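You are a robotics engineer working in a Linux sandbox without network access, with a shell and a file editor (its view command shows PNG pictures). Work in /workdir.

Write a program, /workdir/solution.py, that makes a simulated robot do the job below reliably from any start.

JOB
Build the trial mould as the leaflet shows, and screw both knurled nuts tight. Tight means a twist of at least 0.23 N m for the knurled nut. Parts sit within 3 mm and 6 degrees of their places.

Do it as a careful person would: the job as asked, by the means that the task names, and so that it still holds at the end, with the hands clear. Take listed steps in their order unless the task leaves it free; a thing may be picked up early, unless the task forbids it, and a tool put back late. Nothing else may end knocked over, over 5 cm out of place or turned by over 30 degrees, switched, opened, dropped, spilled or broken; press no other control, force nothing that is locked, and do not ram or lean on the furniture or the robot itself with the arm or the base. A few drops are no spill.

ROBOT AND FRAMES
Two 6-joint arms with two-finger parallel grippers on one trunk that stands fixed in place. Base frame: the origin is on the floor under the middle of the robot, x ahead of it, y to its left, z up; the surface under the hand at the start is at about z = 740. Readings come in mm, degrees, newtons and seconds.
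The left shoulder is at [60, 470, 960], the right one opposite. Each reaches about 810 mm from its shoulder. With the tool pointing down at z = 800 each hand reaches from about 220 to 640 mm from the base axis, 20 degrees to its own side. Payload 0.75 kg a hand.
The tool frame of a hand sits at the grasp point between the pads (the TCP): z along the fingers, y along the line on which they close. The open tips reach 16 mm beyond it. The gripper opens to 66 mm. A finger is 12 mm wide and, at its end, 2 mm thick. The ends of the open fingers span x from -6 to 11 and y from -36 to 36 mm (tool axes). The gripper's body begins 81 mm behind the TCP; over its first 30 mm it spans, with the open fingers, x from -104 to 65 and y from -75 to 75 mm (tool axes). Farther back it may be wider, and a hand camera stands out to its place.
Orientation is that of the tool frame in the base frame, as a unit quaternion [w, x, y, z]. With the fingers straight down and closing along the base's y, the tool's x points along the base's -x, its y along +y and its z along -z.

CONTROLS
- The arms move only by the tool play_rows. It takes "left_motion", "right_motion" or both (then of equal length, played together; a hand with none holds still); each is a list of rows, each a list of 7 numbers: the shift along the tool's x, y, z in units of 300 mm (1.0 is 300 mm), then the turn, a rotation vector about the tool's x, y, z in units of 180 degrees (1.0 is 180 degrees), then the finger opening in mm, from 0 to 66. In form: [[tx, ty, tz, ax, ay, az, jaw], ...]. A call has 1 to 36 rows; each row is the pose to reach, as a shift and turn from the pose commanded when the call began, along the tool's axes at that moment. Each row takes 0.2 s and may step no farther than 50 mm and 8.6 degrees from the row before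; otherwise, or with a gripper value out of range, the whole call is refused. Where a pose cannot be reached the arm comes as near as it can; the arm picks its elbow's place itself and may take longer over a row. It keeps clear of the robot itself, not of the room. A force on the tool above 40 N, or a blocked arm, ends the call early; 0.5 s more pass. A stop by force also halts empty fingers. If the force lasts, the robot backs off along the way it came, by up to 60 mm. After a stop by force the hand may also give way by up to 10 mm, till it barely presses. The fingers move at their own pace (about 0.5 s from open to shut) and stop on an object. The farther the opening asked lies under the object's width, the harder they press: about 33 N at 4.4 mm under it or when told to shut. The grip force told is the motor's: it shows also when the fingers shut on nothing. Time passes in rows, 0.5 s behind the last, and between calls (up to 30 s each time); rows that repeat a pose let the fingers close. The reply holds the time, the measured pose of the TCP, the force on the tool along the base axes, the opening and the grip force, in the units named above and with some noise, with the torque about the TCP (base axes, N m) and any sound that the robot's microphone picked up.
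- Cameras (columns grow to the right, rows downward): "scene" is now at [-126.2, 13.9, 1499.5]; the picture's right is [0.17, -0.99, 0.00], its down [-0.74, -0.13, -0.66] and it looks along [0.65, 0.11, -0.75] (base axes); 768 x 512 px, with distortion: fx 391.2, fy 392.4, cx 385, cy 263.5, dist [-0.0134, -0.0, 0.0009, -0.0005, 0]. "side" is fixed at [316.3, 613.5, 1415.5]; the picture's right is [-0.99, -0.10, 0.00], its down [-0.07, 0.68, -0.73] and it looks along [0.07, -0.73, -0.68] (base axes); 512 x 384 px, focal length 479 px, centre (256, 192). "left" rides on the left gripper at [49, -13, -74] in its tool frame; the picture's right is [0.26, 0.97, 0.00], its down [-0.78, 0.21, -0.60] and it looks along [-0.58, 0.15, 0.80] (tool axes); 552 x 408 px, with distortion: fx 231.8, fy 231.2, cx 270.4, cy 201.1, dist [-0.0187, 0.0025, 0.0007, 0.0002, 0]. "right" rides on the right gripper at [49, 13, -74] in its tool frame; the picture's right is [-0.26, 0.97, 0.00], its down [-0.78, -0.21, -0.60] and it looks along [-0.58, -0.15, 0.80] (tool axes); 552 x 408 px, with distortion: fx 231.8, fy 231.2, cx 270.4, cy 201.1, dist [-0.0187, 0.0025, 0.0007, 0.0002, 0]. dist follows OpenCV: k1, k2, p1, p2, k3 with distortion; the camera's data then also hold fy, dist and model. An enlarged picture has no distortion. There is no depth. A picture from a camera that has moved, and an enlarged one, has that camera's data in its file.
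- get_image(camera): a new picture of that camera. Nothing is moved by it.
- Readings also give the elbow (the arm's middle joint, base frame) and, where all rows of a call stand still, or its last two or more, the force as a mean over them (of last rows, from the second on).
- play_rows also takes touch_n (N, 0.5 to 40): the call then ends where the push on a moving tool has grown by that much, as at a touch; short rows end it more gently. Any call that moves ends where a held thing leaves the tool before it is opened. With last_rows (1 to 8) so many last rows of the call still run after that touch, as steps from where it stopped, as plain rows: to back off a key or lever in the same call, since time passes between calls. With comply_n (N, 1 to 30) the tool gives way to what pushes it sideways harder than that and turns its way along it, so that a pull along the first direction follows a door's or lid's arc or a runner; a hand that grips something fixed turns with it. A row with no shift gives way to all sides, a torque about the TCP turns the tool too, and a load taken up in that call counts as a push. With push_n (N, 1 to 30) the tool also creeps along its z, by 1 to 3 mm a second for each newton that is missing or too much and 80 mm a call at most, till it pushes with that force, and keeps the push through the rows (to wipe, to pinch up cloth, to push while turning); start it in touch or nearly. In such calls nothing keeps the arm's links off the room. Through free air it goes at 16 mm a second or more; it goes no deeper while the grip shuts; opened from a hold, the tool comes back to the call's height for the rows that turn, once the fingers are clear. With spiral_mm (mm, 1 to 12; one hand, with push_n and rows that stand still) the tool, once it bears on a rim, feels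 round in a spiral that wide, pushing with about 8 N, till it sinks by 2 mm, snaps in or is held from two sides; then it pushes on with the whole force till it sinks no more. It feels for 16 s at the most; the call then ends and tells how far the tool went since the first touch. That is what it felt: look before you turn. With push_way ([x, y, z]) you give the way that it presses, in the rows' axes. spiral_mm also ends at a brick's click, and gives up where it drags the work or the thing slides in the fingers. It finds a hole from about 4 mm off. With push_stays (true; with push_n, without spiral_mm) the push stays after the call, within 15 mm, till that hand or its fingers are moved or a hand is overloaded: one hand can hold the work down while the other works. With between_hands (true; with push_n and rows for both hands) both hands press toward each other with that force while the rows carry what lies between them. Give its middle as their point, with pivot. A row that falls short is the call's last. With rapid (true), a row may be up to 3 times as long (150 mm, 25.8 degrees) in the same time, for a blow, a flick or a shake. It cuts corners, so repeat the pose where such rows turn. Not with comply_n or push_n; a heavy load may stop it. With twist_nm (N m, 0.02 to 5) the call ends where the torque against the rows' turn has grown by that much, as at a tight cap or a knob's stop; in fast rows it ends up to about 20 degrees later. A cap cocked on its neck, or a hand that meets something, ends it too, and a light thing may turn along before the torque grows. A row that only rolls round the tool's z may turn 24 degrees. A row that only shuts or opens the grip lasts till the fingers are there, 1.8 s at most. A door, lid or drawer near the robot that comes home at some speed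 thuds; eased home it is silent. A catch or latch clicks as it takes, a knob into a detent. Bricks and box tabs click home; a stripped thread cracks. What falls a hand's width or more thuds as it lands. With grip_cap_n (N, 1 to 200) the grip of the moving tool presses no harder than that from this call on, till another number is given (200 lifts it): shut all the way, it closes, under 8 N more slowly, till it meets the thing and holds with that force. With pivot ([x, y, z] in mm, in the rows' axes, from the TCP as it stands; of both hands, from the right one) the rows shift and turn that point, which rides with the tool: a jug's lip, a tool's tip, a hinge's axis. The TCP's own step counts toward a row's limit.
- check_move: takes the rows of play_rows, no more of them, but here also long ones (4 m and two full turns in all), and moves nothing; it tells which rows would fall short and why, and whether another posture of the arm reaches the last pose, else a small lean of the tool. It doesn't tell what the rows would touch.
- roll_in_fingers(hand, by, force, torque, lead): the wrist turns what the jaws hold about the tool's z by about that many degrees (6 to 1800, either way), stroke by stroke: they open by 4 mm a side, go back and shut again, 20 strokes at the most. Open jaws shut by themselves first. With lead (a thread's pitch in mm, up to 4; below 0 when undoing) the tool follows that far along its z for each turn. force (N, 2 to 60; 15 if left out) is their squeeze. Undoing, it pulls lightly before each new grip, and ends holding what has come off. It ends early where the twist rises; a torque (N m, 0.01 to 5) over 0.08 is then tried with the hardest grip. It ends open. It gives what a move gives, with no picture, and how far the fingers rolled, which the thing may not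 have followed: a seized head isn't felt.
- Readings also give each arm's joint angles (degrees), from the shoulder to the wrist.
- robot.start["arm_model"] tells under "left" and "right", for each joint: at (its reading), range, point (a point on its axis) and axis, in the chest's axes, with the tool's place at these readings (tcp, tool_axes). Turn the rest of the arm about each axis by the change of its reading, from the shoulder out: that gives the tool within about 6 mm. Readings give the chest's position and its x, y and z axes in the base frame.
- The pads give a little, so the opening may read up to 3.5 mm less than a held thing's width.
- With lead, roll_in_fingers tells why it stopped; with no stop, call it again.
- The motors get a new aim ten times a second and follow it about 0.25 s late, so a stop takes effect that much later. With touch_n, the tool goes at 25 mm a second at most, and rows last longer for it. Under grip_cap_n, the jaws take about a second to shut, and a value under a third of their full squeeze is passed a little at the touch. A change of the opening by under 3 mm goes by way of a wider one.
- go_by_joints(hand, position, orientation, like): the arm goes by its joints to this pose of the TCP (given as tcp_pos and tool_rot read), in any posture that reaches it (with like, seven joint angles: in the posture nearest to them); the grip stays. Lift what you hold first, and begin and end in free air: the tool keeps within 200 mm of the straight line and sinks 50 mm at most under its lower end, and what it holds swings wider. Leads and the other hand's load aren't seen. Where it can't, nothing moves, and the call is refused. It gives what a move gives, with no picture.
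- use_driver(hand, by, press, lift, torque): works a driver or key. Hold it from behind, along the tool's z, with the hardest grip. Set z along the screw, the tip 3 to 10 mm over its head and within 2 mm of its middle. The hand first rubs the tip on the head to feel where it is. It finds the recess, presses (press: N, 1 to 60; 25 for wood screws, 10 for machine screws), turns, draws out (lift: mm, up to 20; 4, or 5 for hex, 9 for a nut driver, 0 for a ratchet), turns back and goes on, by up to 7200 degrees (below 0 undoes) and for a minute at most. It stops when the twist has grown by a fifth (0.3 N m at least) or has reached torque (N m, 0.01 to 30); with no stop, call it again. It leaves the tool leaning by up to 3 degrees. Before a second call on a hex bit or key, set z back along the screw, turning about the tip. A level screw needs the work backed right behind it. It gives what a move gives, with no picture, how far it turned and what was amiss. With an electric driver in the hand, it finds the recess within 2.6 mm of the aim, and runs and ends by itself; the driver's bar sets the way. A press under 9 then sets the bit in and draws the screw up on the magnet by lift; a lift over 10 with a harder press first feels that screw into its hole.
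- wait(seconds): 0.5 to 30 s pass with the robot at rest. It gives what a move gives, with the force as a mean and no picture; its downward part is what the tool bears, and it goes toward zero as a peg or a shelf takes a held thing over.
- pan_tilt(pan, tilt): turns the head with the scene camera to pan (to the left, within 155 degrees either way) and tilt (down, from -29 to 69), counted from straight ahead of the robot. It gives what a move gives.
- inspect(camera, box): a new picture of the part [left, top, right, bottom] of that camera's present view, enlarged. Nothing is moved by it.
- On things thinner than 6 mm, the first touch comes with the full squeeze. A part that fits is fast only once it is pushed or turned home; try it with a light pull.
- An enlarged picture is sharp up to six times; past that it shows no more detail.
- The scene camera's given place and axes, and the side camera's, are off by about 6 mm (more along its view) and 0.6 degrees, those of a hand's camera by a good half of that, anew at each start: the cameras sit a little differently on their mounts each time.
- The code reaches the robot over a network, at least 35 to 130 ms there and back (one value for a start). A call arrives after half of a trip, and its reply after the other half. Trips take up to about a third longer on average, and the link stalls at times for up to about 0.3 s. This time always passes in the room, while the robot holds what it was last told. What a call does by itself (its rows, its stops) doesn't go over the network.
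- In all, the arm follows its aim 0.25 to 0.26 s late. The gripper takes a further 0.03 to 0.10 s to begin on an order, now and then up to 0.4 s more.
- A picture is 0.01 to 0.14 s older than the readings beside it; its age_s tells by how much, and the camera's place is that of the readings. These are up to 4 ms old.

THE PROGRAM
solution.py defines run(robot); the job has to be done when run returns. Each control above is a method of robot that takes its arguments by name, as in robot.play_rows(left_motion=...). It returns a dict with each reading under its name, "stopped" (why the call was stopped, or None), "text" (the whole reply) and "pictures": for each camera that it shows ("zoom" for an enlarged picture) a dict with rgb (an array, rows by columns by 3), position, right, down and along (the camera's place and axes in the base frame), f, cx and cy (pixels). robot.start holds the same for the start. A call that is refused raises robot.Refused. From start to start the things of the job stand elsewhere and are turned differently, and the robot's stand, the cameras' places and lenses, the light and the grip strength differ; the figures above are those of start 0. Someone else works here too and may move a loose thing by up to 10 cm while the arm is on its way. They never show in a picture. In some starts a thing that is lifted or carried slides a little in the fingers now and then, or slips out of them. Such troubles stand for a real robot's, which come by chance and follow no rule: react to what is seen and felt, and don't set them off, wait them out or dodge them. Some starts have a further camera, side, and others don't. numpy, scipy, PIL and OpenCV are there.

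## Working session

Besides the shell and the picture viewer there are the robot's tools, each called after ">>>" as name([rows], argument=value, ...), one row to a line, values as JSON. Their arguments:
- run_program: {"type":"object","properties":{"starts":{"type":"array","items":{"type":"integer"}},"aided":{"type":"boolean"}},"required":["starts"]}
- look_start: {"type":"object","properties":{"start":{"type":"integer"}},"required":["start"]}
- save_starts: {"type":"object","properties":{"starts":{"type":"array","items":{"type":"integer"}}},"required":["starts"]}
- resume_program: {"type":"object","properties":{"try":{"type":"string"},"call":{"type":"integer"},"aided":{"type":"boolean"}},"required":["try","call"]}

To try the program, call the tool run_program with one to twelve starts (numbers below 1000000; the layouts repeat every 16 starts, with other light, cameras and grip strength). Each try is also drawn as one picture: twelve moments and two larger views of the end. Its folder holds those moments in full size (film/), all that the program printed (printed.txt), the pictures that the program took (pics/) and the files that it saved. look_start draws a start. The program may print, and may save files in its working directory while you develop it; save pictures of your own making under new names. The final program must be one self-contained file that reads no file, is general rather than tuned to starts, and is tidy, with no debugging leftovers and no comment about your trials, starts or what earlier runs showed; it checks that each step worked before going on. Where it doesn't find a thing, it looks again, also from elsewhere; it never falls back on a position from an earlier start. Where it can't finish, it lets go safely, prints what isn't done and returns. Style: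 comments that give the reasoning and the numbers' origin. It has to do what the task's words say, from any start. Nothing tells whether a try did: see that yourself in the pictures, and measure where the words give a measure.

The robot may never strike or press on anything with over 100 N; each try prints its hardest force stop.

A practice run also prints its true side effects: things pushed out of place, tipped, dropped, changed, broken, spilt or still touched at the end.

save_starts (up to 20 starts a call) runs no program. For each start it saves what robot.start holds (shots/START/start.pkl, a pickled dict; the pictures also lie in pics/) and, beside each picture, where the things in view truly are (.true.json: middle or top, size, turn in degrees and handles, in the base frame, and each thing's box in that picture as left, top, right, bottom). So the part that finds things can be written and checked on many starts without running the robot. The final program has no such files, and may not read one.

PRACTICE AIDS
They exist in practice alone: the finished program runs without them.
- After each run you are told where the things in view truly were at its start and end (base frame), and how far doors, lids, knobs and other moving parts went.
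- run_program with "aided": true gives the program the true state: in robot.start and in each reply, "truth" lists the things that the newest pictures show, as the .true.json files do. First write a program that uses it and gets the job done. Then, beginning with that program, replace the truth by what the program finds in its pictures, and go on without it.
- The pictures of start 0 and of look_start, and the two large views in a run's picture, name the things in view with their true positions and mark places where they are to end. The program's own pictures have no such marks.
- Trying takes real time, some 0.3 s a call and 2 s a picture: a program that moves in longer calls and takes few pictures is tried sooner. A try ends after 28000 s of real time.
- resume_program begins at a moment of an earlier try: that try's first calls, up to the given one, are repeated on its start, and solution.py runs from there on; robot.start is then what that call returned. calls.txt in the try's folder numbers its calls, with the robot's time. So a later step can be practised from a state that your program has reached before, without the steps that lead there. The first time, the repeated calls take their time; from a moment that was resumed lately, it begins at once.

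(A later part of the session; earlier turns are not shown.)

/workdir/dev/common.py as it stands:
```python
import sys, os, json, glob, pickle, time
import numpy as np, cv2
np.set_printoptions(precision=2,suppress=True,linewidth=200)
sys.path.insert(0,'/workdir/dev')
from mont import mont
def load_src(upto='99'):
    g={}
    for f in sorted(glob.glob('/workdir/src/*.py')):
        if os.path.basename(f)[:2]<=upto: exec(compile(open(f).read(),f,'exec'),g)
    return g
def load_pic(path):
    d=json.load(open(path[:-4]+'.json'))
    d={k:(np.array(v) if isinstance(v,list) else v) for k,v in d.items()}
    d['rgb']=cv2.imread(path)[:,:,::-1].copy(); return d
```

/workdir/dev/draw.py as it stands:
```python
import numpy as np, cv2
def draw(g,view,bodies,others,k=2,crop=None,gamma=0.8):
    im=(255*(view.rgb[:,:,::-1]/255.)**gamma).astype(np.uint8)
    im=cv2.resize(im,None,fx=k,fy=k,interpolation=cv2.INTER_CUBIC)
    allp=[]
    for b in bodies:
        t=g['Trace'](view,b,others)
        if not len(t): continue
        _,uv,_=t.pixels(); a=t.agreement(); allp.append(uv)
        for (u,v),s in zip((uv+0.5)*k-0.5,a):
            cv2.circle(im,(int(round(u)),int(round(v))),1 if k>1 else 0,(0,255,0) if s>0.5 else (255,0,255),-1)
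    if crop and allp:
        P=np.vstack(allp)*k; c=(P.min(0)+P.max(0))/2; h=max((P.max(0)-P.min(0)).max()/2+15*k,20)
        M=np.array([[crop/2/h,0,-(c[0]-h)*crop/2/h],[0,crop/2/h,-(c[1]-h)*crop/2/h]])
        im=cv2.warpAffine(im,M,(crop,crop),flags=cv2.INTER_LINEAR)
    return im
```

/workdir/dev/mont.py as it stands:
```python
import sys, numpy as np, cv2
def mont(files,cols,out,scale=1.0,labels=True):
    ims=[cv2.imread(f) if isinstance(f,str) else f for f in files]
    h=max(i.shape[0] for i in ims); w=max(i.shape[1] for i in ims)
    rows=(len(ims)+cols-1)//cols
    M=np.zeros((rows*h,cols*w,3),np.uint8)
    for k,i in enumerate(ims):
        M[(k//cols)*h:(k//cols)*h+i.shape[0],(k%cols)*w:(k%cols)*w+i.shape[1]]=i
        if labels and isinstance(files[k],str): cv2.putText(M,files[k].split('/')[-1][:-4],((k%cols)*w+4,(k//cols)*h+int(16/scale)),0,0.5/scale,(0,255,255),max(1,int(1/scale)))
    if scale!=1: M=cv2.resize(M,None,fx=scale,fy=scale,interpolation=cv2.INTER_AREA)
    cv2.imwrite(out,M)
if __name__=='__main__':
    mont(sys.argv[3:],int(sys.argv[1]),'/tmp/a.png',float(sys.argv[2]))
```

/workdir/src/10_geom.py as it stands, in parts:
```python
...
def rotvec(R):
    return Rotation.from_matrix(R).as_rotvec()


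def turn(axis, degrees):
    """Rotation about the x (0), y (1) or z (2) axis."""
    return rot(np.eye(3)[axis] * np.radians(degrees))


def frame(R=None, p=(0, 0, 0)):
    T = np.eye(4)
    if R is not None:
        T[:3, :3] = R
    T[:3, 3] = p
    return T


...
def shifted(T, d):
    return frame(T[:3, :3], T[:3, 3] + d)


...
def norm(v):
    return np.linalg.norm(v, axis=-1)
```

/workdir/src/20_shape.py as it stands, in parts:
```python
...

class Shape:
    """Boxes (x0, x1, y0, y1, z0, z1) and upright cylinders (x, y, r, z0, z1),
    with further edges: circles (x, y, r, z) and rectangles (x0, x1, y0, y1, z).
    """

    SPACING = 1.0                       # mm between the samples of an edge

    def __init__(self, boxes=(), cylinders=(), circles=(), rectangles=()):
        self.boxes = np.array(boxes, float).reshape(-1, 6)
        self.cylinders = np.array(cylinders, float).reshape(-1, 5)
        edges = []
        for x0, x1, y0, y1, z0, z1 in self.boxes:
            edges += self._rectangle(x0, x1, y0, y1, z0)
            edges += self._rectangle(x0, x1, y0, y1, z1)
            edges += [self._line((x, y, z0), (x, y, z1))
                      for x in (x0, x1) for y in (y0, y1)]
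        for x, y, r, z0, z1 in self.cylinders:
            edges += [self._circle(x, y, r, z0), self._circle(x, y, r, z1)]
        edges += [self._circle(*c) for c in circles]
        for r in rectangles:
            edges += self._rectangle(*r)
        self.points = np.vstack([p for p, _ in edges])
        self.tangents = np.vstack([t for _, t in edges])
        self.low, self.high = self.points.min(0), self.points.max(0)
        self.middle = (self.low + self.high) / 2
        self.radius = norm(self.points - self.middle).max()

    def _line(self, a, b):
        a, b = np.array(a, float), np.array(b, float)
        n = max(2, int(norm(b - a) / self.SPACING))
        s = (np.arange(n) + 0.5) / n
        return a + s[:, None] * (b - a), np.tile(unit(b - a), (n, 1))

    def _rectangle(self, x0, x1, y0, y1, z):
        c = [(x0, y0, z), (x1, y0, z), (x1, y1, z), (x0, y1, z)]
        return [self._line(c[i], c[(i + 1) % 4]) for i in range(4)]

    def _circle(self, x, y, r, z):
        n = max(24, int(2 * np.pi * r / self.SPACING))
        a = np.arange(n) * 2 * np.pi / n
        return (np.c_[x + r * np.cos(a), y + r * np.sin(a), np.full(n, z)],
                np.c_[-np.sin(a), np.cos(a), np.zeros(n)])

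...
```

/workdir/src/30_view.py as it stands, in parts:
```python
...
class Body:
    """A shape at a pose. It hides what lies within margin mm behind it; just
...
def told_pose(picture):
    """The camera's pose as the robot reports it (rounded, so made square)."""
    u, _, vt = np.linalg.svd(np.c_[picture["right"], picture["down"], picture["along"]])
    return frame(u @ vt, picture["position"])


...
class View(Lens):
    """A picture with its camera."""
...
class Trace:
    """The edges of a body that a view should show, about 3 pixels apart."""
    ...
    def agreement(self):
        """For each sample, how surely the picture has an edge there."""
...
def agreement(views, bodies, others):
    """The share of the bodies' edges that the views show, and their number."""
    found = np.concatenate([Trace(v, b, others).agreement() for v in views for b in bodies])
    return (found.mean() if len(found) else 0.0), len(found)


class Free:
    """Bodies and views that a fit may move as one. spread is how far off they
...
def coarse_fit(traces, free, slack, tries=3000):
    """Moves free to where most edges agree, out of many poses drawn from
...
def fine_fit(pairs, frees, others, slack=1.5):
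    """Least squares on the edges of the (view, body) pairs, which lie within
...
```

View /tmp/a.png

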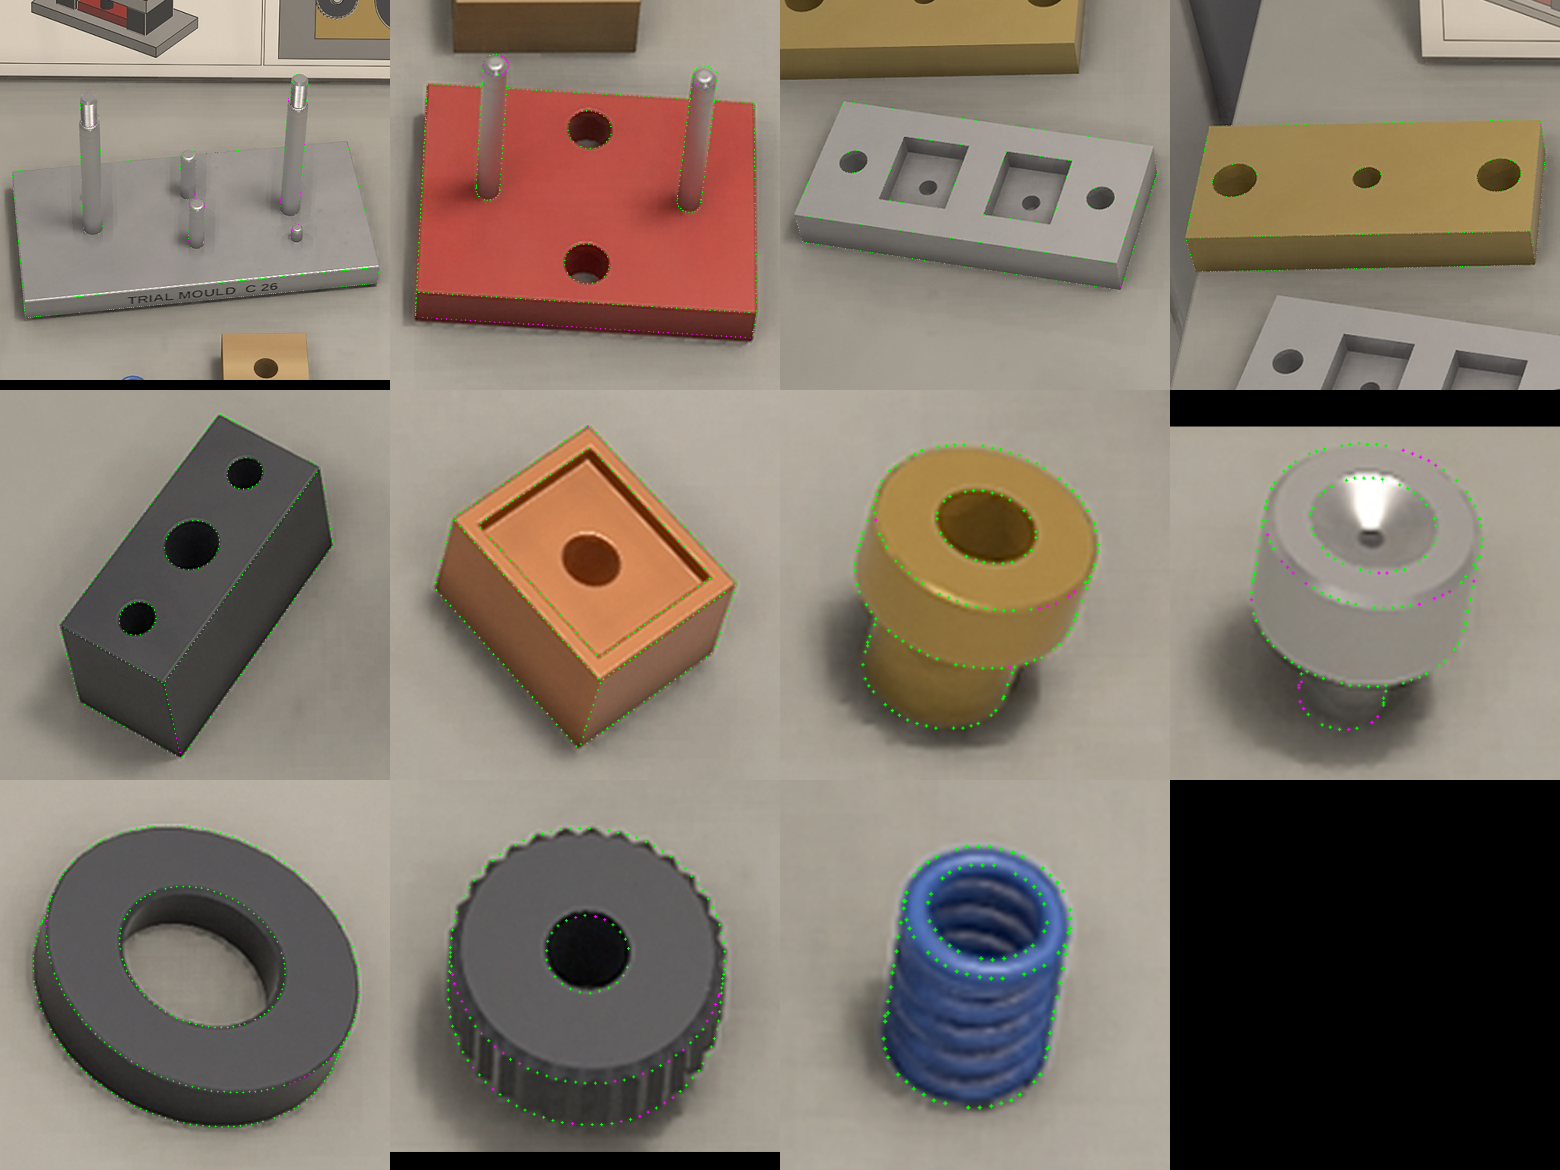

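```bash
cd /workdir; python3 - <<'E'
import re
s=open('src/20_shape.py').read()
a=s.index('class Shape:'); b=s.index('    def _line(')
s=s[:a]+'''class Shape:
    """Boxes (x0, x1, y0, y1, z0, z1) and turned pieces (x, y, [(r, z), ...]
    from the bottom up), with further edges: circles (x, y, r, z) and
    rectangles (x0, x1, y0, y1, z). The top sunk mm of a box hide nothing.
    """

    SPACING = 0.5                       # mm between the samples of an edge

    def __init__(self, boxes=(), turned=(), circles=(), rectangles=(), sunk=0.0):
        edges, cylinders, self.barrels = [], [], []
        for x0, x1, y0, y1, z0, z1 in boxes:
            edges += self._rectangle(x0, x1, y0, y1, z0)
            edges += self._rectangle(x0, x1, y0, y1, z1)
            edges += [self._line((x, y, z0), (x, y, z1))
                      for x in (x0, x1) for y in (y0, y1)]
        for x, y, profile in turned:
            edges += [self._circle(x, y, r, z) for r, z in profile]
            for (r0, z0), (r1, z1) in zip(profile, profile[1:]):
                if z1 > z0:
                    cylinders.append((x, y, min(r0, r1), z0, z1))
                if r0 == r1:
                    self.barrels.append((x, y, r0, z0, z1))
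        edges += [self._circle(*c) for c in circles]
        for r in rectangles:
            edges += self._rectangle(*r)
        self.boxes = np.array(boxes, float).reshape(-1, 6) - [0, 0, 0, 0, 0, sunk]
        self.cylinders = np.array(cylinders, float).reshape(-1, 5)
        self.points = np.vstack([p for p, _ in edges])
        self.tangents = np.vstack([t for _, t in edges])
        self.low, self.high = self.points.min(0), self.points.max(0)
        self.middle = (self.low + self.high) / 2
        self.radius = norm(self.points - self.middle).max()

'''+s[b:]
s=s.replace('''        for x, y, r, z0, z1 in self.cylinders:
            d = np.hypot''','''        for x, y, r, z0, z1 in self.barrels:
            d = np.hypot''')
open('src/20_shape.py','w').write(s)
E
cat > src/25_parts.py <<'E'


# --------------------------------------------------------------------------
# The parts. Sizes in mm, measured in enlarged pictures; each shape's origin is
# the middle of its underside.
# --------------------------------------------------------------------------

TABLE = 740.0
BOTH = (1, -1)
PILLAR = 50.0               # the pillars stand this far from the middle, along x
GUIDE_PIN = 16.0            # the springs' pins, along y
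EJECTOR_PIN = 21.0          # the ejector's pins and the inserts' pockets, along x


def slab(length, width, height):
    return (-length / 2, length / 2, -width / 2, width / 2, 0, height)


SHAPES = {
    "base": Shape(
        [slab(176, 84, 13)],
        [(s * PILLAR, 0, [(4.9, 13), (4.9, 93), (3.95, 94.5), (3.95, 108), (3, 109.5)])
         for s in BOTH]
        + [(0, s * GUIDE_PIN, [(3.9, 13), (3.9, 43), (2.9, 44)]) for s in BOTH]
        + [(s * PILLAR, -s * 19, [(2.8, 13), (2.8, 21)]) for s in BOTH]),
    "ejector": Shape(
        [slab(70, 50, 10)],
        [(s * EJECTOR_PIN, 0, [(2.5, 10), (2.5, 58), (1.7, 59)]) for s in BOTH],
        [(0, s * GUIDE_PIN, 4.6, 10) for s in BOTH]),
    "spring": Shape([], [(0, 0, [(7.1, 0.6), (7.1, 18.2)])], [(0, 0, 4.9, 18.2)]),
    "riser": Shape([slab(26, 56, 32)], [],
                   [(0, 0, 5.6, 32)] + [(0, s * 19, 3.7, 32) for s in BOTH]),
    "core": Shape(
        [slab(128, 56, 18)], [], [(s * PILLAR, 0, 5.4, 18) for s in BOTH],
        [(s * EJECTOR_PIN - 13.4, s * EJECTOR_PIN + 13.4, -15.4, 15.4, 18) for s in BOTH]),
    "insert": Shape([slab(26, 30, 19.8)], [], [(0, 0, 3.6, 17.5)],
                    [(-10.7, 10.7, -12.4, 12.4, 19.8)], sunk=2.3),
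    "cavity": Shape([slab(128, 56, 20)], [],
                    [(s * PILLAR, 0, 8.3, 20) for s in BOTH] + [(0, 0, 5.3, 20)]),
    "bush": Shape([], [(0, 0, [(7.9, 0.6), (7.9, 15.8), (12, 15.8), (12, 25.6)])],
                  [(0, 0, 5.3, 26)]),
    "sprue": Shape([], [(0, 0, [(4.9, 0.6), (4.9, 16), (12, 16), (12, 29), (11, 30)])],
                   [(0, 0, 7, 30)]),
    "ring": Shape([], [(0, 0, [(25, 0), (25, 10.6)])], [(0, 0, 13.2, 10.6)]),
    "nut": Shape([], [(0, 0, [(8.3, 0), (8.3, 7), (13.8, 7), (13.8, 17)])],
                 [(0, 0, 4.2, 17)]),
    "block": Shape([slab(40, 40, 18)], [], [(0, 0, 5.5, 18)]),
}
E
cat >> dev/common.py <<'E'
KIND={'mould base plate':'base','ejector plate':'ejector','core plate':'core','cavity plate':'cavity','riser block':'riser','return spring':'spring','copper insert':'insert','guide bush':'bush','sprue bush':'sprue','locating ring':'ring','knurled nut':'nut'}
D6=np.array([1,1,1,57.2958,57.2958,57.2958])
def use(ns,upto='99'):
    g=load_src(upto); ns.update({k:v for k,v in g.items() if k[:2]!='__'}); return g
E
cat > dev/t1.py <<'E'
from common import *
from draw import draw
g=use(globals(),'30')
bodies=[Body(SHAPES[KIND[n]],shifted(p,[1.2,0,0])) for n,p in pickle.load(open('/tmp/poses0.pkl','rb'))]
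o=pickle.load(open('/workdir/runs/006_start0/out.pkl','rb'))
ims=[]
for i in range(0,len(o),2):
    name,cam,p,_=o[i]; z=o[i+1][2]
    T0=told_pose(p); v=View(p,T0); t0=time.time()
    s=1 if cam[0]=='r' else -1
    Rc=np.array([[-0.26*s,0.97,0],[-0.78,-0.21*s,-0.6],[-0.58,-0.15*s,0.8]]).T; u,_,vt=np.linalg.svd(Rc); C=frame(u@vt,[49,13*s,-74])
    tool=T0@inv(C)
    fr=Free([v],tool[:3,3],[5,5,5,3,3,3])
    coarse_fit([Trace(v,b,bodies) for b in bodies],fr,1); t1=time.time()
    fr=Free([v],tool[:3,3],[5,5,5,3,3,3])
    fine_fit([(v,b) for b in bodies],[fr],bodies,2)
    vz=View(z,v.pose.copy()); fr=Free([vz],vz.eye,[0,0,0,1,1,1],vz.pose[:3,:3]); fine_fit([(vz,b) for b in bodies],[fr],bodies,1)
    print(name[:8],cam,tool[:3,3].round(),gap(tool,v.pose@inv(C))*D6,np.round(agreement([v],bodies,bodies),2),'zoom',(fr.basis@fr.moved*D6)[3:],round(t1-t0,2),round(time.time()-t1,2))
    ims.append(draw(g,v,bodies,bodies,1))
mont(ims[::4],3,'/tmp/a.png')
E
cd dev; python3 t1.py
```

```text
return s rightfull [ 411. -174.  861.] [-6.04 -3.03  1.94 -1.27 -0.    0.56] [   0.47 1594.  ] zoom [ 0.1   0.13 -0.13] 1.09 0.26
return s rightfull [ 384. -197.  838.] [-6.59 -2.69 -1.22 -1.38  0.11  0.51] [   0.47 1466.  ] zoom [-0.13  0.09  0.03] 1.51 0.29
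copper i rightfull [ 257. -215.  864.] [-4.75 -5.93  2.78 -0.92 -0.01  0.79] [   0.53 1435.  ] zoom [-0.04 -0.07  0.28] 1.18 0.31
copper i rightfull [ 233. -245.  846.] [-5.71 -6.11 -0.82 -1.09 -0.19  0.59] [   0.51 1213.  ] zoom [ 0.22  0.17 -0.13] 1.0 0.27
guide bu rightfull [ 396. -241.  865.] [-6.26 -2.4   2.46 -1.1   0.08  0.6 ] [   0.41 1365.  ] zoom [ 0.18  0.05 -0.19] 0.95 0.22
guide bu rightfull [ 368. -262.  842.] [-6.67 -2.47 -1.12 -1.1   0.04  0.73] [   0.42 1397.  ] zoom [ 0.24  0.17 -0.16] 0.91 0.23
sprue bu rightfull [ 466. -194.  865.] [-6.79 -2.88  2.87 -0.86 -0.1   0.52] [   0.37 1084.  ] zoom [-0.57 -0.07  1.12] 1.06 0.22
sprue bu rightfull [ 436. -215.  837.] [-7.28 -2.78 -0.48 -0.98  0.08  0.6 ] [   0.41 1140.  ] zoom [-0.57 -0.13  0.56] 0.99 0.21
locating rightfull [ 305. -299.  857.] [-6.24 -4.19  4.47 -0.94  0.57  0.91] [   0.31 1411.  ] zoom [ 0.19  0.17 -0.24] 1.0 0.23
locating rightfull [ 273. -322.  845.] [-7.39 -3.78  0.71 -1.13  0.39  0.62] [   0.35 1246.  ] zoom [ 0.23  0.18 -0.19] 0.88 0.17
knurled  rightfull [ 447. -274.  859.] [-7.52 -2.06  2.77 -0.56 -0.14  0.71] [  0.44 868.  ] zoom [-0.4  -0.06  0.7 ] 0.86 0.18
knurled  rightfull [ 417. -291.  839.] [-8.18 -0.81 -0.47 -1.13  0.1   0.33] [  0.41 898.  ] zoom [-0.38 -0.12  0.29] 0.88 0.19
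ejector  rightfull [ 290. -117.  911.] [-4.37 -6.18  3.24 -0.93 -0.04  0.76] [   0.56 1474.  ] zoom [-0.04  0.    0.02] 1.04 0.49
ejector  rightfull [ 267. -154.  880.] [-5.16 -6.35 -0.28 -1.01 -0.13  0.65] [   0.57 1435.  ] zoom [ 0.05  0.29 -0.17] 1.23 0.54
mould ba rightfull [435. -66. 935.] [-3.85 -5.13  3.1  -0.85  0.37  0.76] [   0.49 1137.  ] zoom [ 0.03  0.03 -0.09] 1.93 0.25
mould ba rightfull [ 405. -101.  899.] [-4.52 -5.49 -0.73 -0.82  0.38  0.84] [   0.57 1105.  ] zoom [ 0.05  0.13 -0.08] 1.0 0.24
core pla leftfull [370. 204. 891.] [ 2.8  -1.44 -3.36 -0.45  0.19 -0.02] [   0.54 1550.  ] zoom [-0.07 -0.   -0.09] 0.96 0.26
core pla leftfull [337. 232. 860.] [ 3.68 -1.65 -1.7  -0.05  0.07  0.21] [   0.55 1479.  ] zoom [-0.03 -0.02 -0.13] 0.93 0.27
cavity p leftfull [459. 223. 890.] [ 2.73 -1.21 -3.15 -0.32  0.21 -0.05] [   0.54 1042.  ] zoom [-0.06 -0.01 -0.08] 1.06 0.17
cavity p leftfull [421. 249. 858.] [ 3.34 -0.43 -2.84 -0.42 -0.32  0.16] [   0.57 1075.  ] zoom [ 0.08 -0.04 -0.12] 0.99 0.19
riser bl leftfull [261. 162. 869.] [ 2.72 -2.08 -2.91 -0.6   0.39 -0.11] [   0.61 1491.  ] zoom [-0.01  0.04 -0.03] 0.9 0.25
riser bl leftfull [241. 192. 845.] [ 3.45 -2.81 -1.47 -0.3   0.11  0.09] [   0.59 1290.  ] zoom [-0.05  0.07  0.01] 0.77 0.25
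```

```bash
cd /workdir; python3 - <<'E'
import pickle,numpy as np
np.set_printoptions(precision=2,suppress=True,linewidth=200)
for s in (0,3,7,12):
  d=pickle.load(open(f'shots/{s}/start.pkl','rb'))
  for h in('left','right'):
    m=d['arm_model'][h]; P=np.array(m['point']); q=np.array(m['at'])
    u=P[3]-P[1]; f=P[5]-P[3]; t=np.array(m['tcp'])-P[5]
    el=lambda v:np.degrees(np.arctan2(v[2],np.hypot(*v[:2])))
    print(s,h,q,np.linalg.norm(u).round(2),np.linalg.norm(f).round(2),np.linalg.norm(t).round(2),(el(u)+q[1]).round(2),(el(u)-el(f)-q[3]).round(2),np.degrees(np.arctan2(u[1],u[0])).round(2),np.array(m['tcp'])+d['chest position']-d[h+'_tcp_pos'], (np.degrees(np.arccos(f@t/np.linalg.norm(f)/np.linalg.norm(t)))-q[5]).round(2))
E
```

```text
0 left [52.67 20.78  0.01 64.16  0.03 96.42 52.46] 305.89 299.97 199.76 78.78 -11.21 -52.67 [0. 0. 0.] -0.02
0 right [37.12 11.72  0.   88.77 -0.01 80.74 36.89] 305.91 299.99 199.75 78.77 -11.21 37.13 [ 0.  -0.1  0. ] -0.02
3 left [53.26 23.48  0.   68.55  0.   89.26 52.99] 305.86 299.93 199.75 78.76 -11.24 -53.26 [-0.1  0.1  0.1] -0.01
3 right [50.27  7.19  0.   80.67  0.04 93.33 49.95] 305.87 300.02 199.74 78.77 -11.23 50.25 [-0.4  0.2  0.1] -0.01
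7 left [52.61 20.55  0.   64.36  0.08 96.35 52.3 ] 305.86 300.01 199.75 78.77 -11.23 -52.62 [0.1 0.  0. ] -0.02
7 right [52.64 20.33  0.   65.18  0.01 95.85 52.26] 305.81 299.99 199.75 78.78 -11.23 52.64 [0.1 0.2 0.1] -0.03
12 left [51.76 16.47  0.   79.68  0.08 85.24 51.51] 305.87 299.93 199.76 78.77 -11.24 -51.77 [-0.3  0.  -0.1] -0.02
12 right [35.34 10.56  0.   81.82  0.03 88.85 35.11] 305.85 300.01 199.75 78.77 -11.22 35.36 [-0.1 -0.1  0. ] -0.02
```

```bash
cd /workdir; cat > src/40_kin.py <<'E'


# --------------------------------------------------------------------------
# The arms' geometry, worked out from robot.start["arm_model"]. Joint angles
# are in degrees and counted as on the right arm: swing, shoulder, elbow,
# forearm roll, wrist, tool roll.
# --------------------------------------------------------------------------

UPPER_ARM, FOREARM, HAND = 305.87, 299.98, 199.75
ELBOW_STRAIGHT = 11.22
TOOL_IN_LINK = np.array([[0, 0, 1], [0, 1, 0], [-1, 0, 0]], float)
DOWN = np.diag([-1.0, 1.0, -1.0])       # the tool upright, closing along y


def forward(shoulder, q):
    """The tool's pose at these joint angles."""
    swing = turn(2, q[0])
    upper = swing @ turn(1, q[1] - 90 + ELBOW_STRAIGHT)
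    fore = swing @ turn(1, q[1] + q[2] - 90)
    link = fore @ turn(0, q[3]) @ turn(1, q[4]) @ turn(0, q[5])
    return frame(link @ TOOL_IN_LINK, shoulder + UPPER_ARM * upper[:, 0]
                 + FOREARM * fore[:, 0] + HAND * link[:, 0])


def stretch(shoulder, T):
    """How far the wrist is from the shoulder; 606 mm is a straight arm."""
    return norm(T[:3, 3] - HAND * T[:3, 2] - shoulder)


def inverse(shoulder, T):
    """The joint angles, elbow up, that come nearest to a pose of the tool."""
    x, y, z = T[:3, 3] - HAND * T[:3, 2] - shoulder
    bend = np.arccos(np.clip((x * x + y * y + z * z - UPPER_ARM ** 2 - FOREARM ** 2)
                             / (2 * UPPER_ARM * FOREARM), -1, 1))
    rise = np.arctan2(z, np.hypot(x, y)) + np.arctan2(
        FOREARM * np.sin(bend), UPPER_ARM + FOREARM * np.cos(bend))
    swing = np.arctan2(y, x)
    fore = turn(2, np.degrees(swing)) @ turn(1, np.degrees(bend - rise))
    M = fore.T @ T[:3, :3] @ TOOL_IN_LINK.T
    q = np.degrees([swing, -rise, bend, np.arctan2(M[1, 0], -M[2, 0]),
                    np.arccos(np.clip(M[0, 0], -1, 1)), np.arctan2(M[0, 1], M[0, 2])])
    return q + [0, 90 - ELBOW_STRAIGHT, ELBOW_STRAIGHT, 0, 0, 0]


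def jacobian(shoulder, q):
    """The tool's shift (mm) and turn (radians) per degree of each joint."""
    T = forward(shoulder, q)
    return np.stack([gap(T, forward(shoulder, q + 0.01 * e)) / 0.01 for e in np.eye(6)], 1)
E
cat > dev/build.py <<'E'
import sys,glob,os
# usage: build.py [upto] [extra files]
upto=sys.argv[1] if len(sys.argv)>1 else '99'
s=''.join(open(f).read() for f in sorted(glob.glob('/workdir/src/*.py')) if os.path.basename(f)[:2]<=upto)
for f in sys.argv[2:]: s+='\n\n'+open(f).read()
open('/workdir/solution.py','w').write(s)
E
cat > dev/jb.py <<'E'
import pickle,time
np.set_printoptions(precision=2,suppress=True,linewidth=200)
def q2R(q): return Rotation.from_quat([q[1],q[2],q[3],q[0]]).as_matrix()
def R2q(R):
    q=Rotation.from_matrix(R).as_quat(); return [float(q[3]),float(q[0]),float(q[1]),float(q[2])]
class J:
    def __init__(s,robot,h):
        s.r=robot; s.h=h; s.jaw=66; s.sh=np.array([60,470. if h=='left' else -470,960]); s.log=[]
    def joints(s,T):
        s.last=s.r.go_by_joints(hand=s.h,position=T[:3,3].tolist(),orientation=R2q(T[:3,:3])); s.T=T; s.c=inverse(s.sh,T); s.read()
    def read(s):
        s.M=frame(q2R(s.last[s.h+'_tool_rot']),s.last[s.h+'_tcp_pos']); s.q=inverse(s.sh,s.M)
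    def play(s,qs,**k):
        Ts=[forward(s.sh,q) for q in qs]; B=inv(s.T)
        rows=[np.r_[(B@T)[:3,3]/300,rotvec((B@T)[:3,:3])/np.pi,s.jaw].tolist() for T in Ts]
        s.last=s.r.play_rows(**{s.h+'_motion':rows},**k); s.T=Ts[-1]; s.c=np.array(qs[-1]); s.read()
        s.log.append((np.array(qs),s.q,s.last[s.h+'_joint angles'],s.last[s.h+'_ft_force'],s.last['time']))
E
cat > /tmp/e.py <<'E'
def run(robot):
    a=J(robot,'right')
    a.joints(frame(turn(2,45)@DOWN,[410,-110,880])); q0=a.c.copy()
    print(q0,a.q,a.last['right_joint angles'])
    print(robot.check_move(right_motion=[[0,0,0.1,0,0,0,66]])['text'])
    for d in [0.2]*12+[-0.2]*24+[0.2]*16+[-0.05]*30+[0]*3:
        a.play([a.c+d*np.array([.6,1,1,1,1,1])])
    rng=np.random.default_rng(0)
    for i in range(60):
        q=q0+rng.uniform(-1,1,6)*[1,1.5,1.5,1,1,1]
        a.play([q]*(1+i%3))
    pickle.dump((q0,a.log),open('log.pkl','wb'))
E
python3 dev/build.py 40 dev/jb.py /tmp/e.py
```

```text
(no output)
```

>>> run_program(starts=[0], aided=true)

```text
start 0: the program ran to its end; ended at 123 s after 147 calls; force stops 0; side effects: none; picture: runs/007_start0/film.png
truly, at the start (base frame, mm): mould base plate middle [492.0, -22.0, 796.0], turned -83.0 degrees; ejector plate middle [336.0, -62.0, 770.0], turned -94.0 degrees; core plate middle [432.0, 164.0, 749.0], turned -100.0 degrees; cavity plate middle [526.0, 196.0, 750.0], turned 91.0 degrees; riser block middle [296.0, 122.0, 756.0], turned -120.0 degrees; return spring middle [455.0, -141.0, 750.0], turned -136.0 degrees; copper insert middle [291.0, -178.0, 750.0], turned -56.0 degrees; guide bush middle [511.0, -315.0, 753.0], turned -64.0 degrees; riser block middle [285.0, 49.0, 756.0], turned 113.0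 degrees; return spring middle [388.0, 7.0, 750.0], turned -142.0 degrees; copper insert middle [368.0, -142.0, 750.0], turned -51.0 degrees; guide bush middle [445.0, -219.0, 753.0], turned 61.0 degrees; sprue bush middle [513.0, -168.0, 755.0], turned -57.0 degrees; locating ring middle [348.0, -275.0, 745.0], turned -61.0 degrees; knurled nut middle [269.0, -41.0, 748.0], turned 1.0 degrees; knurled nut middle [498.0, -255.0, 748.0], turned 140.0 degrees
truly, at the end (base frame, mm): mould base plate middle [492.0, -22.0, 796.0], turned -83.0 degrees; ejector plate middle [336.0, -62.0, 770.0], turned -94.0 degrees; core plate middle [432.0, 164.0, 749.0], turned -100.0 degrees; cavity plate middle [526.0, 196.0, 750.0], turned 91.0 degrees; riser block middle [296.0, 122.0, 756.0], turned -120.0 degrees; return spring middle [455.0, -141.0, 750.0], turned -136.0 degrees; copper insert middle [291.0, -178.0, 750.0], turned -56.0 degrees; guide bush middle [511.0, -315.0, 753.0], turned -64.0 degrees; riser block middle [285.0, 49.0, 756.0], turned 113.0 degrees; return spring middle [388.0, 7.0, 750.0], turned -142.0 degrees; copper insert middle [368.0, -142.0, 750.0], turned -51.0 degrees; guide bush middle [445.0, -219.0, 753.0], turned 61.0 degrees; sprue bush middle [513.0, -168.0, 755.0], turned -57.0 degrees; locating ring middle [348.0, -275.0, 745.0], turned -61.0 degrees; knurled nut middle [269.0, -41.0, 748.0], turned 1.0 degrees; knurled nut middle [498.0, -255.0, 748.0], turned 140.0 degrees
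[45.81 34.13 74.37  0.   71.5   0.81] [45.69 34.69 75.1  -0.1  72.    1.31] [45.7, 34.7, 0.0, 75.1, 0.0, 72.0, 1.2]
every row is in reach
```

```bash
cd /workdir; cat runs/007_start0/printed.txt; cat > dev/plot.py <<'E'
import numpy as np, cv2
COL=[(200,0,0),(0,0,220),(0,150,0),(0,140,220),(160,0,160),(90,90,90)]
def plot(series,title='',W=520,H=330,lines=True):
    im=np.full((H,W,3),255,np.uint8)
    X=np.concatenate([s[0] for s in series]); Y=np.concatenate([s[1] for s in series])
    x0,x1,y0,y1=X.min(),X.max()+1e-9,Y.min(),Y.max()+1e-9
    f=lambda x,y:(int(45+(x-x0)/(x1-x0)*(W-55)),int(H-20-(y-y0)/(y1-y0)*(H-40)))
    for ax,(a,b) in enumerate([(x0,x1),(y0,y1)]):
        st=10**np.floor(np.log10((b-a)/3)); st*=[k for k in(1,2,5,10) if (b-a)/st/k<10][0]
        for t in np.arange(np.ceil(a/st)*st,b,st):
            p,q=(f(t,y0),f(t,y1)) if ax==0 else (f(x0,t),f(x1,t))
            cv2.line(im,p,q,(225,225,225)); cv2.putText(im,'%g'%round(t,4),(p[0]-10,H-5) if ax==0 else (2,p[1]+4),0,.38,(0,0,0))
    for s,c in zip(series,COL*5):
        P=[f(x,y) for x,y in zip(*s)]
        for p in P: cv2.circle(im,p,2,c,-1)
        if lines:
            for p,q in zip(P,P[1:]): cv2.line(im,p,q,c)
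    cv2.putText(im,title,(50,14),0,.5,(0,0,0)); return im
E
cat > /tmp/p.py <<'E'
import sys; sys.path.insert(0,'/workdir/dev')
from common import *; from plot import plot
q0,log=pickle.load(open('/workdir/runs/007_start0/log.pkl','rb'))
C=np.array([l[0][-1] for l in log])-q0; Q=np.array([l[1] for l in log])-q0
ims=[plot([(C[:85,j],Q[:85,j])],'joint %d q vs cmd'%j) for j in range(6)]
dq=np.diff(Q,axis=0)[85:]; e=(C[1:]-Q[:-1])[85:]
ims+=[plot([(e[k::3,j],dq[k::3,j]) for k in range(3)],'joint %d move vs cmd-q'%j,lines=False) for j in range(6)]
mont(ims,3,'/tmp/a.png')
E
python3 /tmp/p.py
```

```text
[45.81 34.13 74.37  0.   71.5   0.81] [45.69 34.69 75.1  -0.1  72.    1.31] [45.7, 34.7, 0.0, 75.1, 0.0, 72.0, 1.2]
every row is in reach
```

View /tmp/a.png

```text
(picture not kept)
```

```bash
cd /workdir
cat > /tmp/e.py <<'E'
def run(robot):
    a=J(robot,'right')
    a.joints(frame(turn(2,45)@DOWN,[410,-110,880])); q0=a.c.copy()
    def show(tag): print(tag,a.last['time'],a.last['right_tcp_pos'],a.q-q0,a.last['right_joint angles'],a.last['right_ft_force'])
    for i in range(10):
        a.last=robot.wait(seconds=0.5 if i<6 else 3); a.read(); show('wait')
    for i in range(12):
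        a.play([a.c]); show('same')
    for i in range(8):
        a.play([a.c]*5); show('same5')
    band=np.array([.4,.8,.3,.1,.1,.35])
    for i in range(10):
        a.play([q0+band*k*(-1)**n for n,k in enumerate(np.linspace(3,0,16))]); show('dither')
E
python3 dev/build.py 40 dev/jb.py /tmp/e.py
```

```text
(no output)
```

>>> run_program(starts=[0], aided=true)

```text
start 0: the program crashed; ended at 43 s after 32 calls; force stops 0; side effects: none; picture: runs/008_start0/film.png
truly, at the start (base frame, mm): mould base plate middle [492.0, -22.0, 796.0], turned -83.0 degrees; ejector plate middle [336.0, -62.0, 770.0], turned -94.0 degrees; core plate middle [432.0, 164.0, 749.0], turned -100.0 degrees; cavity plate middle [526.0, 196.0, 750.0], turned 91.0 degrees; riser block middle [296.0, 122.0, 756.0], turned -120.0 degrees; return spring middle [455.0, -141.0, 750.0], turned -136.0 degrees; copper insert middle [291.0, -178.0, 750.0], turned -56.0 degrees; guide bush middle [511.0, -315.0, 753.0], turned -64.0 degrees; riser block middle [285.0, 49.0, 756.0], turned 113.0 degrees; return spring middle [388.0, 7.0, 750.0], turned -142.0 degrees; copper insert middle [368.0, -142.0, 750.0], turned -51.0 degrees; guide bush middle [445.0, -219.0, 753.0], turned 61.0 degrees; sprue bush middle [513.0, -168.0, 755.0], turned -57.0 degrees; locating ring middle [348.0, -275.0, 745.0], turned -61.0 degrees; knurled nut middle [269.0, -41.0, 748.0], turned 1.0 degrees; knurled nut middle [498.0, -255.0, 748.0], turned 140.0 degrees
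truly, at the end (base frame, mm): mould base plate middle [492.0, -22.0, 796.0], turned -83.0 degrees; ejector plate middle [336.0, -62.0, 770.0], turned -94.0 degrees; core plate middle [432.0, 164.0, 749.0], turned -100.0 degrees; cavity plate middle [526.0, 196.0, 750.0], turned 91.0 degrees; riser block middle [296.0, 122.0, 756.0], turned -120.0 degrees; return spring middle [455.0, -141.0, 750.0], turned -136.0 degrees; copper insert middle [291.0, -178.0, 750.0], turned -56.0 degrees; guide bush middle [511.0, -315.0, 753.0], turned -64.0 degrees; riser block middle [285.0, 49.0, 756.0], turned 113.0 degrees; return spring middle [388.0, 7.0, 750.0], turned -142.0 degrees; copper insert middle [368.0, -142.0, 750.0], turned -51.0 degrees; guide bush middle [445.0, -219.0, 753.0], turned 61.0 degrees; sprue bush middle [513.0, -168.0, 755.0], turned -57.0 degrees; locating ring middle [348.0, -275.0, 745.0], turned -61.0 degrees; knurled nut middle [269.0, -41.0, 748.0], turned 1.0 degrees; knurled nut middle [498.0, -255.0, 748.0], turned 140.0 degrees
, 71.4, 1.1] [-1.8, -0.9, 1.6]
same 28.5 [407.5, -113.2, 870.9] [ 0.04  0.67  0.66 -0.23 -0.11  0.45] [45.8, 34.8, 0.0, 75.0, -0.1, 71.4, 1.1] [-2.2, -1.7, -0.2]
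same 29.2 [407.5, -113.2, 870.8] [ 0.04  0.68  0.67 -0.23 -0.13  0.45] [45.8, 34.8, 0.0, 75.0, -0.1, 71.4, 1.1] [-2.0, -1.0, 0.3]
same 30.0 [407.5, -113.2, 870.8] [ 0.04  0.68  0.67 -0.23 -0.13  0.45] [45.8, 34.8, 0.0, 75.0, -0.1, 71.4, 1.1] [-1.0, -1.8, 0.9]
same 30.8 [407.5, -113.2, 870.8] [ 0.04  0.68  0.67 -0.23 -0.13  0.45] [45.8, 34.8, 0.0, 75.0, -0.1, 71.4, 1.1] [-1.1, -1.6, -0.2]
same5 32.3 [407.5, -113.1, 870.7] [ 0.05  0.7   0.65 -0.23 -0.13  0.45] [45.8, 34.8, 0.0, 75.0, -0.1, 71.4, 1.1] [-1.2, -1.7, 1.4]
same5 33.9 [407.5, -113.1, 870.7] [ 0.05  0.7   0.65 -0.23 -0.13  0.45] [45.8, 34.8, 0.0, 75.0, -0.1, 71.4, 1.1] [-1.1, -1.4, 1.2]
same5 35.4 [407.6, -113.2, 870.6] [ 0.03  0.71  0.66 -0.23 -0.14  0.44] [45.8, 34.8, 0.0, 75.0, -0.1, 71.4, 1.1] [-2.2, -1.1, 0.4]
same5 37.0 [407.6, -113.1, 870.6] [ 0.04  0.72  0.63 -0.23 -0.13  0.45] [45.8, 34.8, 0.0, 75.0, -0.1, 71.4, 1.1] [-1.3, -1.4, 0.6]
same5 38.5 [407.6, -113.1, 870.5] [ 0.04  0.73  0.64 -0.23 -0.15  0.45] [45.8, 34.9, 0.0, 75.0, -0.1, 71.4, 1.1] [-1.3, -1.0, -0.4]
same5 40.1 [407.6, -113.1, 870.5] [ 0.04  0.73  0.64 -0.23 -0.15  0.45] [45.8, 34.9, 0.0, 75.0, -0.1, 71.4, 1.1] [-1.4, -1.2, -0.5]
same5 41.7 [407.6, -113.1, 870.4] [ 0.04  0.73  0.65 -0.23 -0.16  0.45] [45.8, 34.9, 0.0, 75.0, -0.2, 71.4, 1.1] [-0.2, -0.6, 0.2]
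same5 43.2 [407.6, -113.1, 870.4] [ 0.04  0.73  0.65 -0.23 -0.16  0.45] [45.8, 34.9, 0.0, 75.0, -0.2, 71.4, 1.1] [-1.0, -0.6, 0.1]
Traceback (most recent call last):
  File "solution.py", line 589, in run
    a.play([q0+band*k*(-1)**n for n,k in enumerate(np.linspace(3,0,16))]); show('dither')
    ~~~~~~^^^^^^^^^^^^^^^^^^^^^^^^^^^^^^^^^^^^^^^^^^^^^^^^^^^^^^^^^^^^^^^
  File "solution.py", line 573, in play
    s.last=s.r.play_rows(**{s.h+'_motion':rows},**k); s.T=Ts[-1]; s.c=np.array(qs[-1]); s.read()
           ~~~~~~~~~~~~~^^^^^^^^^^^^^^^^^^^^^^^^^^^^
Refused: row 2 steps farther than a row can; nothing moved
```

```bash
cd /workdir; head -24 runs/008_start0/printed.txt
```

```text
wait 2.3 [406.4, -114.8, 871.1] [-0.08  0.4   1.11 -0.03 -0.12  0.37] [45.7, 34.5, 0.0, 75.5, -0.1, 71.4, 1.2] [-5.1, -4.7, 0.9]
wait 3.4 [406.5, -114.6, 871.1] [-0.05  0.37  1.16 -0.07 -0.25  0.41] [45.7, 34.5, 0.0, 75.4, -0.1, 71.4, 1.2] [-4.5, -4.6, -0.4]
wait 4.4 [406.6, -114.5, 871.2] [-0.05  0.39  1.11 -0.07 -0.21  0.41] [45.7, 34.6, 0.0, 75.4, -0.1, 71.4, 1.2] [-5.7, -5.1, 0.7]
wait 5.4 [406.7, -114.4, 871.2] [-0.05  0.41  1.06 -0.07 -0.19  0.41] [45.7, 34.6, 0.0, 75.4, -0.1, 71.4, 1.2] [-3.9, -5.4, -0.5]
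wait 6.5 [406.8, -114.3, 871.2] [-0.05  0.44  1.01 -0.07 -0.17  0.41] [45.7, 34.6, 0.0, 75.3, -0.1, 71.4, 1.2] [-3.4, -4.2, 0.4]
wait 7.5 [407.0, -114.3, 871.3] [-0.07  0.46  0.95 -0.07 -0.13  0.39] [45.7, 34.6, 0.0, 75.3, -0.1, 71.4, 1.2] [-4.5, -3.7, -0.5]
wait 11.1 [407.2, -114.0, 871.4] [-0.04  0.45  0.95 -0.12 -0.23  0.44] [45.8, 34.6, 0.0, 75.2, -0.1, 71.4, 1.2] [-3.8, -4.7, 0.2]
wait 14.6 [407.4, -113.8, 871.3] [-0.04  0.51  0.86 -0.12 -0.2   0.43] [45.8, 34.7, 0.0, 75.2, -0.1, 71.4, 1.2] [-3.5, -3.7, 0.7]
wait 18.2 [407.4, -113.6, 871.2] [-0.03  0.55  0.82 -0.12 -0.19  0.45] [45.8, 34.7, 0.0, 75.1, -0.1, 71.4, 1.2] [-3.4, -3.5, 1.2]
wait 21.7 [407.4, -113.4, 871.1] [-0.01  0.58  0.77 -0.12 -0.18  0.47] [45.8, 34.7, 0.0, 75.1, -0.1, 71.4, 1.2] [-2.8, -1.7, 0.7]
same 22.4 [407.4, -113.4, 871.1] [-0.01  0.58  0.77 -0.12 -0.18  0.47] [45.8, 34.7, 0.0, 75.1, -0.1, 71.4, 1.2] [-2.2, -3.2, 0.5]
same 23.2 [407.4, -113.4, 871.0] [-0.01  0.59  0.78 -0.12 -0.2   0.47] [45.8, 34.7, 0.0, 75.1, -0.1, 71.4, 1.2] [-2.3, -1.8, 0.4]
same 24.0 [407.4, -113.3, 871.0] [ 0.04  0.64  0.7  -0.23 -0.12  0.55] [45.8, 34.8, 0.0, 75.1, -0.1, 71.4, 1.2] [-1.5, -2.1, 0.8]
same 24.7 [407.5, -113.3, 871.0] [ 0.03  0.65  0.68 -0.23 -0.11  0.54] [45.8, 34.8, 0.0, 75.1, -0.1, 71.4, 1.2] [-1.9, -2.6, 0.2]
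same 25.5 [407.5, -113.3, 871.0] [ 0.03  0.65  0.68 -0.23 -0.11  0.54] [45.8, 34.8, 0.0, 75.1, -0.1, 71.4, 1.2] [-0.9, -1.7, 0.6]
same 26.2 [407.5, -113.3, 870.9] [ 0.03  0.66  0.68 -0.23 -0.12  0.54] [45.8, 34.8, 0.0, 75.0, -0.1, 71.4, 1.2] [-2.0, -2.0, -0.3]
same 27.0 [407.5, -113.2, 870.9] [ 0.04  0.67  0.66 -0.23 -0.11  0.55] [45.8, 34.8, 0.0, 75.0, -0.1, 71.4, 1.2] [-2.0, -2.0, 0.9]
same 27.7 [407.5, -113.2, 870.9] [ 0.04  0.67  0.66 -0.23 -0.11  0.55] [45.8, 34.8, 0.0, 75.0, -0.1, 71.4, 1.1] [-1.8, -0.9, 1.6]
same 28.5 [407.5, -113.2, 870.9] [ 0.04  0.67  0.66 -0.23 -0.11  0.45] [45.8, 34.8, 0.0, 75.0, -0.1, 71.4, 1.1] [-2.2, -1.7, -0.2]
same 29.2 [407.5, -113.2, 870.8] [ 0.04  0.68  0.67 -0.23 -0.13  0.45] [45.8, 34.8, 0.0, 75.0, -0.1, 71.4, 1.1] [-2.0, -1.0, 0.3]
same 30.0 [407.5, -113.2, 870.8] [ 0.04  0.68  0.67 -0.23 -0.13  0.45] [45.8, 34.8, 0.0, 75.0, -0.1, 71.4, 1.1] [-1.0, -1.8, 0.9]
same 30.8 [407.5, -113.2, 870.8] [ 0.04  0.68  0.67 -0.23 -0.13  0.45] [45.8, 34.8, 0.0, 75.0, -0.1, 71.4, 1.1] [-1.1, -1.6, -0.2]
same5 32.3 [407.5, -113.1, 870.7] [ 0.05  0.7   0.65 -0.23 -0.13  0.45] [45.8, 34.8, 0.0, 75.0, -0.1, 71.4, 1.1] [-1.2, -1.7, 1.4]
same5 33.9 [407.5, -113.1, 870.7] [ 0.05  0.7   0.65 -0.23 -0.13  0.45] [45.8, 34.8, 0.0, 75.0, -0.1, 71.4, 1.1] [-1.1, -1.4, 1.2]
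```

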